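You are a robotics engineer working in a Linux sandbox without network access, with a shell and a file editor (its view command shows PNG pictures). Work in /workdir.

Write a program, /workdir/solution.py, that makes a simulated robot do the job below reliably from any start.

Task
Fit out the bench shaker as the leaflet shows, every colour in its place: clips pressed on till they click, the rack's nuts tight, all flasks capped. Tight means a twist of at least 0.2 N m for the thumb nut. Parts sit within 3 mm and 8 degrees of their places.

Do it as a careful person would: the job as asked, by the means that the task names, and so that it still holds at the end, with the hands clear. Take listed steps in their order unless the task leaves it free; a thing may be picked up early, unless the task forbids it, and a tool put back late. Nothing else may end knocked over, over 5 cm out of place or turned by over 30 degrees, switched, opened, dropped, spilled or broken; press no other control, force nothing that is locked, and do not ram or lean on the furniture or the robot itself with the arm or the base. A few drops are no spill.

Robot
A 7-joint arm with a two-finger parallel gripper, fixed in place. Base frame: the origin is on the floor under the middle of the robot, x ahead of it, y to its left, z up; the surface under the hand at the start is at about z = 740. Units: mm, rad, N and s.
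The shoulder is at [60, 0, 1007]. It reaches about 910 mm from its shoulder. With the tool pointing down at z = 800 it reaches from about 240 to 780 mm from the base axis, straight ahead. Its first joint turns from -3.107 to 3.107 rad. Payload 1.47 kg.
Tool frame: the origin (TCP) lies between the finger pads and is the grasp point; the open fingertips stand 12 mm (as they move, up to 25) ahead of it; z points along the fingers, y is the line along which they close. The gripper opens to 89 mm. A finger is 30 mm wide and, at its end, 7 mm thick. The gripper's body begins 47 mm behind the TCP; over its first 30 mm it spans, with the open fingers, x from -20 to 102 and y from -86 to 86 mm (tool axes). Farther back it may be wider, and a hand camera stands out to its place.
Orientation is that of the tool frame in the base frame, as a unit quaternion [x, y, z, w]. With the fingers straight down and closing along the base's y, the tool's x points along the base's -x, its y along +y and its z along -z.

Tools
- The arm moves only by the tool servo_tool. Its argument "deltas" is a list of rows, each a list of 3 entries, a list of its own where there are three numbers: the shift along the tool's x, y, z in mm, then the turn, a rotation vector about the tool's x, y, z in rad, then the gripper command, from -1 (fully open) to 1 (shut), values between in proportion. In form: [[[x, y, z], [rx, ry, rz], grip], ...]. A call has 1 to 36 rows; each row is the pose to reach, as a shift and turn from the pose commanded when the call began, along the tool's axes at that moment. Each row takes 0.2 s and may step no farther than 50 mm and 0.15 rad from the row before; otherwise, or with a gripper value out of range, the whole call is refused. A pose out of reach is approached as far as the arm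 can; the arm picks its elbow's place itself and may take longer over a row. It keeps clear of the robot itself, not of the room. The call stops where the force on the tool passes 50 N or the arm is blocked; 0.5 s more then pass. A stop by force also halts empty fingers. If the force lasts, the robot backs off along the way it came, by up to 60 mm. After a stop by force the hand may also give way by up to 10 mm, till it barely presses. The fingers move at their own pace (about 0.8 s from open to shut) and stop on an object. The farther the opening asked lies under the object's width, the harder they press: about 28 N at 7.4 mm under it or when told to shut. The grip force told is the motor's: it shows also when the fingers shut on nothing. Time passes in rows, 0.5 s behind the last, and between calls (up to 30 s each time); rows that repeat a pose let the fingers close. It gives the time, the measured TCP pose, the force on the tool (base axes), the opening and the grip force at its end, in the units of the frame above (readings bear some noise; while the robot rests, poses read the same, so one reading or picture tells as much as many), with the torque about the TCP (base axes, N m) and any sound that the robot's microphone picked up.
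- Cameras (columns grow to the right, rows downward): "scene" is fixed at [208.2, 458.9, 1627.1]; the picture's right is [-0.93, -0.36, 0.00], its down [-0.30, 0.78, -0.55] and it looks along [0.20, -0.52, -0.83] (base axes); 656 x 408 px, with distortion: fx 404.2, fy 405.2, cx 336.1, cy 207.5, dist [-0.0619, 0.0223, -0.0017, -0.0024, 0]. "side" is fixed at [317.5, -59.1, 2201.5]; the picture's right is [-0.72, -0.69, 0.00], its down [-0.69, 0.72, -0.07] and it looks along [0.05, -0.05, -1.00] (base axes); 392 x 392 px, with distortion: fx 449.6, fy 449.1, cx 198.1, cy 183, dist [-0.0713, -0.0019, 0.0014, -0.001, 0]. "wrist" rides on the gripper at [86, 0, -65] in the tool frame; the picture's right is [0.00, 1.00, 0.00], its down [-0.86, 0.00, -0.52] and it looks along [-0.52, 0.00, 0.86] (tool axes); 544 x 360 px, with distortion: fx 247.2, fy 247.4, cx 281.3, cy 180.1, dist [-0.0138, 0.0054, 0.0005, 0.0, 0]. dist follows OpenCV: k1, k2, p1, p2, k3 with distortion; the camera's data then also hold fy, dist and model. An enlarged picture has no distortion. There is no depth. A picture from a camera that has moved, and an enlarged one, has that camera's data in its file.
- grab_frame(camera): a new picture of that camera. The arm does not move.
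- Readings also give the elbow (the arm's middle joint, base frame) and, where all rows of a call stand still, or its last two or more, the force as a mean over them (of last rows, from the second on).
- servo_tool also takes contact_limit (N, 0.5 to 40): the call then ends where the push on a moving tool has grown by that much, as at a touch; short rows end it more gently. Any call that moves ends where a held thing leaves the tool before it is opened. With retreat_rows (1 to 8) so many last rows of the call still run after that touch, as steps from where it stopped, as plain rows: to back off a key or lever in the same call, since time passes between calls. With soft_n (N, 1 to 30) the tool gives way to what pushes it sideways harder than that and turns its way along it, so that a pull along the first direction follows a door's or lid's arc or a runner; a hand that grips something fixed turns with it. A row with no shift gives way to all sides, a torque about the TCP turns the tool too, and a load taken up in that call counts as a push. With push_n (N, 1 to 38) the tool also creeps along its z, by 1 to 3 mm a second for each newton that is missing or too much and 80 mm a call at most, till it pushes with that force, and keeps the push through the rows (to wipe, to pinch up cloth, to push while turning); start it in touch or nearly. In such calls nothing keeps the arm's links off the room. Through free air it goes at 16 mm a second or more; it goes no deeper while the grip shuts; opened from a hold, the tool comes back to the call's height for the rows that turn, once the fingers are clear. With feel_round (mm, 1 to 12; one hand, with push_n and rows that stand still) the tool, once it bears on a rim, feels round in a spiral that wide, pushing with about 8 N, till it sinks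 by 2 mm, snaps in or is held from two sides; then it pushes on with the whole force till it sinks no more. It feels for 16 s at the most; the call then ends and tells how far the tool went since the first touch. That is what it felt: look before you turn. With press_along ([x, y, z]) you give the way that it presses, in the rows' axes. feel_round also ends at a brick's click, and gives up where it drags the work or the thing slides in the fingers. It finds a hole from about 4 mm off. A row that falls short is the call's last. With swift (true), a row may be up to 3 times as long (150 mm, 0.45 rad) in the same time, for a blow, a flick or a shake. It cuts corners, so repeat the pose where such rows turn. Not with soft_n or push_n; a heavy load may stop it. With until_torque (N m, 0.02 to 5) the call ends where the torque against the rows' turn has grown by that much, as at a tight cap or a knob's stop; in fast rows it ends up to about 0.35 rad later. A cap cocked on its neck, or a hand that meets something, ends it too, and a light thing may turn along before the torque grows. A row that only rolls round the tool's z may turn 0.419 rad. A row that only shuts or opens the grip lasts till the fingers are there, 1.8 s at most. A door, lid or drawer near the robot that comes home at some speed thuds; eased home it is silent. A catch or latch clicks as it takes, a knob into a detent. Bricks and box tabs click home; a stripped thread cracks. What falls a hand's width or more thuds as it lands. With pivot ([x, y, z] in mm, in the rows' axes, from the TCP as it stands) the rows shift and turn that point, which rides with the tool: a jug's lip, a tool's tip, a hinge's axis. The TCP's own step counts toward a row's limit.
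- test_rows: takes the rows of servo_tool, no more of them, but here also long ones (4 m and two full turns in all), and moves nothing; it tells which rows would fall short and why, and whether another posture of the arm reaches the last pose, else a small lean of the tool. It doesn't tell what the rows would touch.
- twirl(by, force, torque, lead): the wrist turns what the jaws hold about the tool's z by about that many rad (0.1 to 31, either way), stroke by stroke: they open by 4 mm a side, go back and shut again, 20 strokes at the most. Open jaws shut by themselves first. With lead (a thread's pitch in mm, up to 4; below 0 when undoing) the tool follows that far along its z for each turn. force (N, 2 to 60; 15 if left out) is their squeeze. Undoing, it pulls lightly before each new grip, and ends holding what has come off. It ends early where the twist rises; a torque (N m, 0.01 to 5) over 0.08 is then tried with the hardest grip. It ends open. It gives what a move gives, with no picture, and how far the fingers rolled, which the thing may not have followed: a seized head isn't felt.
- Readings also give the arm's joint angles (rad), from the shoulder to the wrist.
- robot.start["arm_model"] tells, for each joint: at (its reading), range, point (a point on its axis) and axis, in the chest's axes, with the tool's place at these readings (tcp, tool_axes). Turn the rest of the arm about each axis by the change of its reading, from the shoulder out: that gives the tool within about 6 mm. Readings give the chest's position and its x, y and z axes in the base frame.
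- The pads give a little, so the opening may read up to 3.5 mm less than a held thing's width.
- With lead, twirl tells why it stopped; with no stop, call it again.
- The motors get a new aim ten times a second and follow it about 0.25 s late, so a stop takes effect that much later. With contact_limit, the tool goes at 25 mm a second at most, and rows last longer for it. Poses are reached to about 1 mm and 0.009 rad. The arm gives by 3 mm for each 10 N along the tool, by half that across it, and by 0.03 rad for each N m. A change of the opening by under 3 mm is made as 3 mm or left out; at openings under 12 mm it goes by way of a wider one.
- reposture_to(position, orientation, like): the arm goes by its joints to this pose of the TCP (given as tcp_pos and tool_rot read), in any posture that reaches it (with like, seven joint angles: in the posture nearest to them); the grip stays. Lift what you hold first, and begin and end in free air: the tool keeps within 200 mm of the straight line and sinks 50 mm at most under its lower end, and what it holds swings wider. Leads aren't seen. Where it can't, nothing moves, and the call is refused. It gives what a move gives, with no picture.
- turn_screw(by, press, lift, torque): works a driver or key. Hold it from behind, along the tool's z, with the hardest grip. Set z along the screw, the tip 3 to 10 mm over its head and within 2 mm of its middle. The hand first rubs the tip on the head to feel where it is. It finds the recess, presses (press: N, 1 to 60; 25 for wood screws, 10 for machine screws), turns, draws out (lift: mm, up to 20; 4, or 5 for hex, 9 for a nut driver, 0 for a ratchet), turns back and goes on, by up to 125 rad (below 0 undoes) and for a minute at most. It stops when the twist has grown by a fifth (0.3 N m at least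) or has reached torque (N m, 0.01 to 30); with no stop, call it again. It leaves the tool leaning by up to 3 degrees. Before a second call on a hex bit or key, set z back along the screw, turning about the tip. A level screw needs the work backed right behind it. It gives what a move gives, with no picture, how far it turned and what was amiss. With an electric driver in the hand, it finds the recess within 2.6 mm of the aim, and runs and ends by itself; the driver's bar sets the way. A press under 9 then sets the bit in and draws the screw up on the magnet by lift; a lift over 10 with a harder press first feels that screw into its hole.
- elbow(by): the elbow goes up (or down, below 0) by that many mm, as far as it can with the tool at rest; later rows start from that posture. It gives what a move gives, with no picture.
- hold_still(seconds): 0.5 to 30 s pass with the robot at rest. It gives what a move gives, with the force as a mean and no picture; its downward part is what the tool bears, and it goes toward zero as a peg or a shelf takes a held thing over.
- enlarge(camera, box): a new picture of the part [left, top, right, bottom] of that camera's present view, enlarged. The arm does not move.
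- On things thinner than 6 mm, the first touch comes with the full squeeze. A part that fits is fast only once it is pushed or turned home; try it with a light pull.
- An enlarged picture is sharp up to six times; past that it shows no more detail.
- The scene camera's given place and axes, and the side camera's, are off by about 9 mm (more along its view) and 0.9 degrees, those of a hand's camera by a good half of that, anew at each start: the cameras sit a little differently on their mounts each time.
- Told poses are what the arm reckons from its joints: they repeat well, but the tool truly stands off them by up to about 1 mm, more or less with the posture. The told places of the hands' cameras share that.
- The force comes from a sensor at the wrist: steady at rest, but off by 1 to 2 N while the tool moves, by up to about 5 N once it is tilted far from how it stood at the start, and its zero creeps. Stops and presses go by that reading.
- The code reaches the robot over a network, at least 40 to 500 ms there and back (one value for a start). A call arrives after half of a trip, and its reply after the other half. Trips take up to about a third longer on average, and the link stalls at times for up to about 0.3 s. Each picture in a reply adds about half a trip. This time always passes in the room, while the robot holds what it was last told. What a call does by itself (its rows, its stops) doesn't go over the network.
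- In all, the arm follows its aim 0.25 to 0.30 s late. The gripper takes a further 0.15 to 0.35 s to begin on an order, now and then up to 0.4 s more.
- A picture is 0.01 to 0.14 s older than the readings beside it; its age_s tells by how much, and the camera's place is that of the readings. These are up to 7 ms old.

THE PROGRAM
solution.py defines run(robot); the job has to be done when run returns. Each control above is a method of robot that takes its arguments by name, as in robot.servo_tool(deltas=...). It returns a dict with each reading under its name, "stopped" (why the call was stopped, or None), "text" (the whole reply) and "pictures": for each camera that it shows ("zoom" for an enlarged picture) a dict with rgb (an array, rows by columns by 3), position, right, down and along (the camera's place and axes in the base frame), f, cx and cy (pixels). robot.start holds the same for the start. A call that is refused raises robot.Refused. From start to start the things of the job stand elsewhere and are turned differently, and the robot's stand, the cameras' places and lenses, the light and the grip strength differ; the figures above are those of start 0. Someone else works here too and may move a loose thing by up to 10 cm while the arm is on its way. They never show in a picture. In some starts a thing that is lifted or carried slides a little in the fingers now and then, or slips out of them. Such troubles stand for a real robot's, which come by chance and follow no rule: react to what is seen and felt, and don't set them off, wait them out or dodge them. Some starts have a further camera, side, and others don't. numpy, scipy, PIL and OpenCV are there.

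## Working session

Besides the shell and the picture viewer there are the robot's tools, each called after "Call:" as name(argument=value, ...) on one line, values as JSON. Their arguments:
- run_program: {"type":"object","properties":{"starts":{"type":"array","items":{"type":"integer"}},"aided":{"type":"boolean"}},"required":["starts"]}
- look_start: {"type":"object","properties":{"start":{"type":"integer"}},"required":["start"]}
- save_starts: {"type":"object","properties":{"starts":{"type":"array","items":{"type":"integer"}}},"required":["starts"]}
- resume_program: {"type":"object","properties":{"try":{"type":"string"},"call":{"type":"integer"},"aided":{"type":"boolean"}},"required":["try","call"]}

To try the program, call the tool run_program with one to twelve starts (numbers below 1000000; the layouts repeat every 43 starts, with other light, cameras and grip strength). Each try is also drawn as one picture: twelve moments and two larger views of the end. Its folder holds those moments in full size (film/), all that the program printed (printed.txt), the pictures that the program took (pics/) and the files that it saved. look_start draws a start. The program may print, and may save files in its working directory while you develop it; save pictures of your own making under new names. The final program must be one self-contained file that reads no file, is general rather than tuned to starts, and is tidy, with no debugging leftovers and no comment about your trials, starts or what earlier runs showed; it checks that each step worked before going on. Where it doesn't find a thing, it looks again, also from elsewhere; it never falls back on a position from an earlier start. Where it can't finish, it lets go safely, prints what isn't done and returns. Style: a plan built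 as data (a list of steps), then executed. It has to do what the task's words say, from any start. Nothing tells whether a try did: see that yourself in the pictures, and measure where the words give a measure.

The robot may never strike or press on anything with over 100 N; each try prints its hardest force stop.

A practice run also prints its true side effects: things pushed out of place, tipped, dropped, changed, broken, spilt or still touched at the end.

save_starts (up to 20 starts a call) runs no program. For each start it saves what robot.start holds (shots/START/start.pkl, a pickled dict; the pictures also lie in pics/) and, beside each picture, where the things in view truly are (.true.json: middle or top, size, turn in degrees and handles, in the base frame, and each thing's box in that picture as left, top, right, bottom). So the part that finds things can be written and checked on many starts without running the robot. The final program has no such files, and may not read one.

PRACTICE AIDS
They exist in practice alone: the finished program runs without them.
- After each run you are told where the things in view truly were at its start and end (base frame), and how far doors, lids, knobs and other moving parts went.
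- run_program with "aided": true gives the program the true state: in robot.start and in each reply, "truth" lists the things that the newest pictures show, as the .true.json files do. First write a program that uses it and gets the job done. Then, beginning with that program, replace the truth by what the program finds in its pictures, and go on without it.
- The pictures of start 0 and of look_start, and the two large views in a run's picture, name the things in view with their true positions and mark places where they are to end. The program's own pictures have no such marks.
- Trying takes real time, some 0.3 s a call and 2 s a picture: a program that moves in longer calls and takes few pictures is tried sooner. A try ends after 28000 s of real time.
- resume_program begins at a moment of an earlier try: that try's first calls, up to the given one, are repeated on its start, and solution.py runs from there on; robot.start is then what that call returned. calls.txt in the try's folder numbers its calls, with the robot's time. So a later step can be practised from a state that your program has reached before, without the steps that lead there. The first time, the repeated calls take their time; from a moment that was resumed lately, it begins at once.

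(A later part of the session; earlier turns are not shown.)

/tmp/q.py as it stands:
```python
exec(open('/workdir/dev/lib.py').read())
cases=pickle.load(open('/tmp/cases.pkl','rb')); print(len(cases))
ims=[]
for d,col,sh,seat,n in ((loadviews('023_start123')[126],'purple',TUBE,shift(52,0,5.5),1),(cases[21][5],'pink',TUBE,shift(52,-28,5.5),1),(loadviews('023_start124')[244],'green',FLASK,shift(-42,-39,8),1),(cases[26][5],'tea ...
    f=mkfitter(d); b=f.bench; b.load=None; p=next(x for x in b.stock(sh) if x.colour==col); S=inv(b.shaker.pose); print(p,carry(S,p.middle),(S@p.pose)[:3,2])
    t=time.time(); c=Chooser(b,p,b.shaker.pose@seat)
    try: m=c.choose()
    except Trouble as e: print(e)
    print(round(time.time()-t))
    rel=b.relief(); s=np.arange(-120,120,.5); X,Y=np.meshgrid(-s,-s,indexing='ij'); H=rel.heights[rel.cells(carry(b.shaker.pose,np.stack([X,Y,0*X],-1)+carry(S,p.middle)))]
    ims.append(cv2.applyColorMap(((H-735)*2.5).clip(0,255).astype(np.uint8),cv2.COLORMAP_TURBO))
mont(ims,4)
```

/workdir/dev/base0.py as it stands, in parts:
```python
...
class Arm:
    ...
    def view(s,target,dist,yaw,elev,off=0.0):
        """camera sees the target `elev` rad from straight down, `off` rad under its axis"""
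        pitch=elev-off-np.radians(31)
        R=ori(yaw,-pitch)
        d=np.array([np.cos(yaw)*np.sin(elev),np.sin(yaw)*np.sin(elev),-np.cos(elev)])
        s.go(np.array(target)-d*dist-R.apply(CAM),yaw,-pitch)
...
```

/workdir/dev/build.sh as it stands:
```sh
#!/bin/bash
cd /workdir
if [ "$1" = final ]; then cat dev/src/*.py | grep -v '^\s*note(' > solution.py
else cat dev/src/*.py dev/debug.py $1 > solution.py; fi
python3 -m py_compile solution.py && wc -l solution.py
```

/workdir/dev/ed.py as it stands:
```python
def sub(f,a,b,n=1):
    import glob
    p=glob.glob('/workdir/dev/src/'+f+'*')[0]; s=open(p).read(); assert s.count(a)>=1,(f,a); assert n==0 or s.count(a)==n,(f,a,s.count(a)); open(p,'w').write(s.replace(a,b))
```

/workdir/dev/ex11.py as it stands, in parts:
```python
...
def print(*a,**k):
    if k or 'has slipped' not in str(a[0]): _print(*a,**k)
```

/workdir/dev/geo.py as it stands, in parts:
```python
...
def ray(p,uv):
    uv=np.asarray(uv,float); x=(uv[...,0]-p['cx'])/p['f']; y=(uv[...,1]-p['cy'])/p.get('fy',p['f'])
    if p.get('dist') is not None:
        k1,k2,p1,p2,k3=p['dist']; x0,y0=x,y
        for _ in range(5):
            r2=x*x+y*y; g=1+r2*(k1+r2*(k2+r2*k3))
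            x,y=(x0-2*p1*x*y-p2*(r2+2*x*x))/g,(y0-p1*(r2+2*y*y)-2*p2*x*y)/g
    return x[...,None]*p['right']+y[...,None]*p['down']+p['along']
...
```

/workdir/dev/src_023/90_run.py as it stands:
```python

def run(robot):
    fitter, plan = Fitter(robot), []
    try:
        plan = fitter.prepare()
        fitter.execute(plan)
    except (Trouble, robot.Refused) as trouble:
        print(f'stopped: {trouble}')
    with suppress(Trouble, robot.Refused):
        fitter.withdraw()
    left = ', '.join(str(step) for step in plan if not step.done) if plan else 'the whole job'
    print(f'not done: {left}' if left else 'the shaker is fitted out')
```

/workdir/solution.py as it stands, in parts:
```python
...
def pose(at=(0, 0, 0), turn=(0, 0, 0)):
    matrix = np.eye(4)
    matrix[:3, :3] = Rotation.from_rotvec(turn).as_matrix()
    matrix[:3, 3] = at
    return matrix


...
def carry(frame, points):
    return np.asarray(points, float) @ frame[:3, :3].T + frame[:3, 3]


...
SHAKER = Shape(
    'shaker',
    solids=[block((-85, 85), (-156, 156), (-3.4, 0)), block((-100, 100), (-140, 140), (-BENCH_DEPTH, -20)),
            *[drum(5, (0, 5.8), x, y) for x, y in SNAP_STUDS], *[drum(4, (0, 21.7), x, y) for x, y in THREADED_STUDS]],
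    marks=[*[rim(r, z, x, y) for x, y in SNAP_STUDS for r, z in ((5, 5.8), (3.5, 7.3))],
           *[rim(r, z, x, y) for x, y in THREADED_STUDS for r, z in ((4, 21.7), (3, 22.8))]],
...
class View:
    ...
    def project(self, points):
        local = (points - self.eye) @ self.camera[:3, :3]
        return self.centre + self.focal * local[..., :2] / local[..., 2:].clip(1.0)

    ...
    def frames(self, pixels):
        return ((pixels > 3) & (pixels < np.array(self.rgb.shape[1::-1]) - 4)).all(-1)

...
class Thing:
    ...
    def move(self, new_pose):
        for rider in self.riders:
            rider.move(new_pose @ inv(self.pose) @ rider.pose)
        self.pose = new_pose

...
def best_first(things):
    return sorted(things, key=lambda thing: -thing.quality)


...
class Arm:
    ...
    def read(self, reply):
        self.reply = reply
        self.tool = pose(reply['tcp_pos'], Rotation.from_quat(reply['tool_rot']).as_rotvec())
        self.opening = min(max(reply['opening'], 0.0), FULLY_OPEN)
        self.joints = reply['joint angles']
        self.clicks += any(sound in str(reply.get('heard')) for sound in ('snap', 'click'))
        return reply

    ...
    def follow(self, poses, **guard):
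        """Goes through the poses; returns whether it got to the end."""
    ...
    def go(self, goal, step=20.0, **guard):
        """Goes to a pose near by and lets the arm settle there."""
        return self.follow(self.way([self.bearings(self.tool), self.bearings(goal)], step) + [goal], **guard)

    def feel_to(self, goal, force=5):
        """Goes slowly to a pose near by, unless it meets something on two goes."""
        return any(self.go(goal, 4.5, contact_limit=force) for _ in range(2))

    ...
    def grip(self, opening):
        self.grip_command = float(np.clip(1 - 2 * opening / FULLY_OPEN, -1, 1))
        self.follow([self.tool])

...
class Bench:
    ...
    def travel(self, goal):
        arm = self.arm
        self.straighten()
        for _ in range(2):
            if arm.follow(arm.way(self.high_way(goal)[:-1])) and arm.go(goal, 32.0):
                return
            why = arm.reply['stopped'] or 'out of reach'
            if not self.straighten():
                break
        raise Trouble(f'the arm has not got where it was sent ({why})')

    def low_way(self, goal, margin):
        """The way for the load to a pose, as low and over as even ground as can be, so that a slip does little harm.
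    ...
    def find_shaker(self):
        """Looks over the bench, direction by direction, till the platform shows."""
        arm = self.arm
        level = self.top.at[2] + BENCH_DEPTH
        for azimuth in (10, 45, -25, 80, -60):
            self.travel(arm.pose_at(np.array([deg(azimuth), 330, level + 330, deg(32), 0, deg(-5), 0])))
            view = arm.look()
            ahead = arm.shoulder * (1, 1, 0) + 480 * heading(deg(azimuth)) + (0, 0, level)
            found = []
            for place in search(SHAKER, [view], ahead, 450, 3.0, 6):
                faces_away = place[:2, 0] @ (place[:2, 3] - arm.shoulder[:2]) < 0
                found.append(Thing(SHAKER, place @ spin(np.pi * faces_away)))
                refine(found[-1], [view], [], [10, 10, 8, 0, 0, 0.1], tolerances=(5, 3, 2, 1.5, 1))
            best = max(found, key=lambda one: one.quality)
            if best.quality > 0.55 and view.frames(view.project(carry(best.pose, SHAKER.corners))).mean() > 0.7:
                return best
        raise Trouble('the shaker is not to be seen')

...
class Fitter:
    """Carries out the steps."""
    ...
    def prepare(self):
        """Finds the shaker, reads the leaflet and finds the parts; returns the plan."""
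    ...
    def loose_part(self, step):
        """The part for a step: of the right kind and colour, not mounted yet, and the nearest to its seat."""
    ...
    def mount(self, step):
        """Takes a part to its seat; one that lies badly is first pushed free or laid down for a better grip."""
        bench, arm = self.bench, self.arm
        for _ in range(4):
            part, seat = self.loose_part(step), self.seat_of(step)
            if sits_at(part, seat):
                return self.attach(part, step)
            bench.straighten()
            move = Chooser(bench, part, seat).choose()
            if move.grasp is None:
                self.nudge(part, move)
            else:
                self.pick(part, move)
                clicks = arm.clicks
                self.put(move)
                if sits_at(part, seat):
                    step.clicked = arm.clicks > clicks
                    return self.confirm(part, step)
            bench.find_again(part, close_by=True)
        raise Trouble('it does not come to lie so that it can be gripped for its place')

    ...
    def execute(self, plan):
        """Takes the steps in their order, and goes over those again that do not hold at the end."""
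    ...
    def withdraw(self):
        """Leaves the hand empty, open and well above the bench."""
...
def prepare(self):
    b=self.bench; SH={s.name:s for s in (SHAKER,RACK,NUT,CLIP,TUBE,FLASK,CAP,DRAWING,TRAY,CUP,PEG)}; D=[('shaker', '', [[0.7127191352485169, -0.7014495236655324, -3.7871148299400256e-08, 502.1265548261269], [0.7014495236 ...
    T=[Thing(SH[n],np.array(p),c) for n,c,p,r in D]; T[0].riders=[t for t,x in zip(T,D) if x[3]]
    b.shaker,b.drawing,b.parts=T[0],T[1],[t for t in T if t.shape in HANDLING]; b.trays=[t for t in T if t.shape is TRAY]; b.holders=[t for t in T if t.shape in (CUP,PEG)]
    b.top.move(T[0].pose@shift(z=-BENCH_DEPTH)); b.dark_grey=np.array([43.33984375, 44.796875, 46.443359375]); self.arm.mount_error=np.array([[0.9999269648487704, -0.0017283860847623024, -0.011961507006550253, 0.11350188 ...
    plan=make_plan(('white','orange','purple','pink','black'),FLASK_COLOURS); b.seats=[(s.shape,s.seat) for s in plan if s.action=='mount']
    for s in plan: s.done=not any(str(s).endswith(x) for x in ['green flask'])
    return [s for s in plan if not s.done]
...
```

```bash
cd /workdir && grep -v "sight\|fallen" runs/024_start124/log.txt | cut -c1-200; ls runs | tail -3; wc -l solution.py; sed -n '/def free_shifts/,$p' dev/src/55_moves.py | grep -v "note("
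```

```text
[0 #1 v-1]     grab_frame {'camera': 'wrist'}   None F None op None []
[0 #1 v-1] ===== mount the green flask
[0 #1 v-1] push green flask cost 35.3 daring 0.0 from [109.   0.  -0.   0.] [ -59.41 -181.36  -29.23] [  65.57 -179.28  -29.23]
[2790 #23 v3] found green flask 0.6 [707.59 388.46 760.57] tilt 104 
[2790 #23 v3] move green flask cost 64.6 lean 125.0 gcost 7.0 firm jaw 13 from [194.  -5.  20.  -1.] to [221.  -0.  23.  -0.] place [-165.22 -265.74  -43.96] tilt 102.0
[2824 #29 v4] hover green flask q 0.61 off [-0.71 -0.02  0.2 ] 
[2829 #32 v5] low green flask q 0.58 off [-0.59 -0.    0.64] tool off [-0.17 -0.49 -0.15]
[2831 #33 v5] grip 22.1 27.7 [-0.2, -0.9, 0.7]
[2849 #39 v6] load green flask q [0.56, 0.59, 0.6, 0.59, 0.6, 0.51, 0.55, 0.2, 0.39] 0 [ 1.   0.3 -0.3] [-0.  -1.2  0. ]
[2849 #39 v6] off [13.88  0.2  -2.61]
[2853 #41 v6]     servo_tool {'contact_limit': 8.0} stopped in row 8: the force on the tool changed by as much a  [604.8, 183.4, 779.4] F [0.1, -0.9, 1.7] op 21.6 []
[2854 #42 v6] down [ 0.33 -0.27  3.17] [-0.3, -1.3, 1.0] [0.12, -0.02, 0.03]
[2883 #56 v10] found green flask 0.63 [589.84 158.19 763.02] tilt 100 
[2883 #56 v10] move green flask cost 33.7 lean 65.0 gcost 7.0 firm jaw 13 from [222.   0. -35.  -0.] to [216.  -0.  65.  -0.] place [-42. -39.   8.] tilt 0.0
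[2908 #62 v11] hover green flask q 0.68 off [-0.81  0.09  1.44] 
[2913 #65 v12] low green flask q 0.66 off [-0.16  0.15  1.28] tool off [-1.   -0.75  0.17]
[2914 #66 v12] grip 21.6 28.0 [0.0, -0.7, 0.1]
[2935 #70 v13] load green flask q [0.67, 0.68, 0.69, 0.66, 0.66, 0.68, 0.69, 0.68, 0.69] 0 [-0.6  0.4  1.4] [ 0.2 -0.9  0. ]
[2935 #71 v14] shaker q 0.65 moved [-0.02 -0.11 -0.27] 0.13
[2935 #71 v14] off [-0.59  0.24 31.85]
[2941 #73 v14]     servo_tool {'contact_limit': 8.0} stopped in row 18: the force on the tool changed by as much   [492.7, 351.1, 892.5] F [-0.6, -1.3, 2.7] op 21.6 []
[2942 #74 v14] down [-0.08  0.39  0.95] [-0.7, -1.1, 2.5] [-0.13, 0.02, -0.02]
[2946 #77 v15] placed green flask q 0.82 off [-0.64  0.4   0.51] 
[2954 #81 v15]     reposture_to {'position': [370.65833521678627, 251.72821738185843, 1070.2843383587938], 'orientation': [0.9426414583610159, 0.33380695166370816, -5.772014223627055e-17, 2.0439780744
[2971 #90 v18] survey q 0.7
[2971 #90 v18] review green flask 0.82 [-0.39  0.71 -0.11] 
[2977 #93 v18] end; cpu 46 views 19
023_start124
023_start125
024_start124
2147 solution.py
    def free_shifts(self):
        """Yields the shifts over its ground that the part has room for and that keep it off the edges."""
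        bench, part = self.bench, self.part
        solids, body = Solids(bench.obstacles(part)), carry(above(part.pose, 3), part.shape.skin)
        least, to_shaker = min(solids.distance(body), 0) - 1, inv(bench.shaker.pose)
        here = carry(to_shaker, part.middle)
        bounds = np.maximum((70, 140, 0) if here[2] > 0 else (170, 430, 0), abs(here) + 1)
        lengthwise = np.arctan2(part.pose[1, 2], part.pose[0, 2])
        for azimuth in (lengthwise, lengthwise + np.pi, *(yaw_of(bench.shaker.pose) + deg(np.arange(0, 360, 15)))):
            for length in range(5, 121, 5):
                way = length * heading(azimuth)
                if solids.distance(body + way) < least or (abs(carry(to_shaker, part.middle + way)) > bounds).any():
                    break
                if length % 20 == 0:
                    yield way

    def stand_behind(self, way):
        """The handiest stand from which the shut fingers can push the part along a way."""
        part, azimuth = self.part, np.arctan2(way[1], way[0])
        frame, tools = pose(part.middle, (0, 0, azimuth)), []
        body = carry(inv(frame) @ part.pose, part.shape.skin)
        rear = body[abs(body[:, 1]) < 12, 0].min()
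        for quarter, lean, aside in itertools.product(QUARTERS, (0, -20, 20, -40, 40), (0, -6, 6)):
            attitude = quarter @ tool_pose((0, 0, 0), 0, deg(lean))
            x, y, z = carry(attitude, hand_skin(0)[0]).T
            tool = frame @ shift(rear - 5 - x.max(), aside - y.mean(), -3 - z.min()) @ attitude
            cramps = (self.cramp(pose(share * way) @ tool, 0) for share in np.linspace(1, 0, 9))
            if self.arm.strain(pose(way) @ tool) < np.inf and np.inf not in cramps:
                tools.append(tool)
        return Chooser(self.bench, None, None).stand(np.array(tools), 0, taking=True) if tools else Stand()

    def push(self):
        """The best push that takes a hemmed-in part to where the fingers can get round it."""
        best, grasps = Move(), grasps_of(self.part.shape) + grasps_of(self.part.shape, firm=False)
        if self.direct(self.part.pose, None, grasps).grasp:
            return best
        for way in sorted(self.free_shifts(), key=norm):
            start = self.stand_behind(way)
            cost = start.cost + norm(way) / 10
            if cost < best.cost:
                cost += self.direct(pose(way) @ self.part.pose, None, grasps, best.cost - cost).cost
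                end = pose(way * (1 + 5 / norm(way))) @ start.tool
                best = cheapest([best, Move(cost, None, start, Stand(0, end, end))])
        return best

    def best_move(self):
        start, shape = self.part.pose, self.part.shape
        move = self.direct(start, self.seat, grasps_of(shape))
        for grasps, worth in ((grasps_of(shape), 50), (grasps_of(shape, firm=False), 80)):
            if grasps and move.cost > worth:
                move = cheapest([move, self.by_way_of_rest(start, grasps, move.cost)])
        return move if move.grasp else self.push()

    def choose(self, held=None):
        """The best move toward the seat that the robot can follow; with `held`, one to lay that grasp's load aside."""
        arm, part = self.arm, self.part
        darings = list(DARINGS if arm.shunned else DARINGS[1:])
        for _ in itertools.takewhile(lambda _: darings, range(12)):
            self.daring, self.twist, self.known = darings[0], arm.bearings(arm.tool)[3], {}
            move = self.by_way_of_rest(None, (held,)) if held else self.best_move()
            if move.cost == np.inf:
                del darings[0]
                continue
            there = [] if held else arm.way(self.bench.high_way(move.start.hover), 60.0, 0.3) + [move.start.tool]
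            if move.grasp:
                self.twist = arm.bearings(there[-1])[3] if there else self.twist
                move.end = self.stand_at(move.place, move.grasp, False)
            onward = (move.start.hover if there else arm.tool, move.end.hover, move.end.tool)
            corners = [arm.bearings(one) for one in onward]
            if arm.can_follow(there + arm.way(corners, 40.0, 0.2)):
                return move
            arm.shunned.append(move.end.tool if held or arm.can_follow(there) else move.start.tool)
        arm.shunned.clear()
        raise Trouble(f'the hand finds no way to move the {part}')
```

```bash
cd /workdir && python3 - <<'EOF'
exec(open('dev/ed.py').read())
sub('55','''        for _ in itertools.takewhile(lambda _: darings, range(12)):
''','''        while darings and len(arm.shunned) < 20:
''')
sub('60','''        arm = self.arm
        arm.grip(0)
        self.bench.travel(move.start.hover)
        if arm.feel_to(move.start.tool):
            arm.follow([pose(share * (move.end.tool - move.start.tool)[:3, 3]) @ move.start.tool
                        for share in np.linspace(0, 1, 28)], contact_limit=5)
            part.move(pose((arm.tool - move.start.tool)[:3, 3] * (1, 1, 0)) @ part.pose)
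            arm.feel_to(move.start.tool)
        arm.go(move.start.hover, 10.0)
        arm.shunned.clear()
''','''        arm, start = self.arm, move.start.tool
        way = (move.end.tool - start)[:3, 3]
        arm.grip(0)
        self.bench.travel(move.start.hover)
        arm.shunned.append(start)
        if arm.feel_to(start):
            if arm.follow([pose(share * way) @ start for share in np.linspace(0, 1, 28)], contact_limit=5):
                arm.shunned.clear()
            part.move(pose((arm.tool - start)[:3, 3] * (1, 1, 0)) @ part.pose)
            arm.feel_to(start)
        arm.go(move.start.hover, 10.0)
''')
sub('60','''        for _ in range(4):
            part, seat = self.loose_part(step)''','''        for _ in range(5):
            part, seat = self.loose_part(step)''')
sub('50','''            best = max(found, key=lambda one: one.quality)
            if best.quality > 0.55 and view.frames(view.project(carry(best.pose, SHAKER.corners))).mean() > 0.7:
                return best
''','''            for best in best_first(found)[:1]:
                if best.quality > 0.55 and view.frames(view.project(carry(best.pose, SHAKER.corners))).mean() > 0.7:
                    return best
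''')
open('dev/src/90_run.py','w').write('''

def run(robot):
    fitter, plan = Fitter(robot), []
    try:
        plan = fitter.prepare()
        fitter.execute(plan)
    except Exception as trouble:    # whatever ends the job, the hand still has to let go safely
        print(f'stopped: {trouble}')
    try:
        fitter.withdraw()
    except (Trouble, robot.Refused) as trouble:
        print(f'the hand may not be clear: {trouble}')
    left = ', '.join(str(step) for step in plan if not step.done) if plan else 'the whole job'
    print(f'not done: {left}' if left else 'the shaker is fitted out')
''')
EOF
python3 dev/t7.py 023_start125 | grep -v "^move" | tr -s ' ' | cut -c1-70 | paste - - ; python3 /tmp/q.py | cut -c1-120
dev/build.sh final; grep -n "note(\|truth\|open(\|pickle" solution.py; awk 'length>120{print FILENAME": "FNR": "length}' solution.py; cp -r dev/src dev/src_025; md5sum solution.py
```

```text
tray 0.86 [ -59.443 -315.303 -69.5 ]	tray 0.72 [-65.378 323.119 -69.5 ]
 t 2.0 0.6 rows 115 len 559 maxstep 6.9 minclear 7.9 zmax 51.0	 t 0.4 0.2 rows 89 len 451 maxstep 7.3 minclear 10.9 zmax 34.0
 t 0.1 0.2 rows 47 len 244 maxstep 8.0 minclear 11.2 zmax 34.0	 t 0.3 0.3 rows 87 len 427 maxstep 7.3 minclear 12.3 zmax 21.0
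 t 0.3 0.3 rows 85 len 448 maxstep 8.0 minclear 13.0 zmax 21.0	 t 0.1 0.3 rows 71 len 372 maxstep 7.2 minclear 9.5 zmax 21.0
 t 0.1 0.3 rows 65 len 363 maxstep 7.9 minclear 10.5 zmax 21.0	 t 0.7 0.2 rows 105 len 538 maxstep 7.2 minclear -0.0 zmax 52.0
 t 0.2 0.2 rows 95 len 472 maxstep 6.8 minclear 0.2 zmax 52.0	 t 0.2 0.2 rows 107 len 574 maxstep 7.4 minclear 0.4 zmax 52.0
 t 0.1 0.2 rows 101 len 541 maxstep 7.8 minclear 0.2 zmax 52.0	 t 0.1 0.2 rows 81 len 406 maxstep 7.1 minclear -0.0 zmax 52.0
 t 0.2 0.4 rows 113 len 595 maxstep 8.1 minclear 9.1 zmax 41.0	 t 0.1 0.3 rows 85 len 482 maxstep 8.0 minclear 9.6 zmax 41.0
 t 0.1 0.2 rows 59 len 281 maxstep 6.3 minclear 10.8 zmax 41.0	 t 0.1 0.3 rows 75 len 383 maxstep 7.2 minclear 9.9 zmax 41.0
 t 0.8 0.3 rows 101 len 558 maxstep 7.7 minclear 8.8 zmax 101.0	 t 0.1 0.2 rows 75 len 407 maxstep 7.2 minclear 7.7 zmax 101.0
 t 0.1 0.2 rows 59 len 338 maxstep 8.0 minclear 10.4 zmax 100.0	 t 0.1 0.2 rows 79 len 432 maxstep 8.0 minclear 7.4 zmax 101.0
67
purple tube [ -1.529 278.439 -61.11 ] [-0.804  0.594  0.029]
move purple tube cost 90.7 lean 90.0 gcost 12 firm jaw 6 from [306.   0.   2.   0.] to [304.  -0.   1.   0.] place [ 86.
7
pink tube [-70.091 291.857 -60.857] [-0.574  0.818  0.021]
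the hand finds no way to move the pink tube
9
green flask [  -1.705 -174.401  -50.508] [ 0.952  0.016 -0.307]
push green flask cost 35.3 daring 0.0 from [109.   0.  -0.   0.] [ -59.412 -181.364  -29.232] [  65.57  -179.279  -29.23
5
teal rack [ 79.819 -22.963  16.158] [ 0.997 -0.063 -0.034]
push teal rack cost 14.3 daring 0.0 from [144.  -0.  20.   0.] [108.16  -59.788  41.099] [ 90.482 -42.111  41.099]
11
2064 solution.py
720d8f85d612038537fae12d125e538d  solution.py
```

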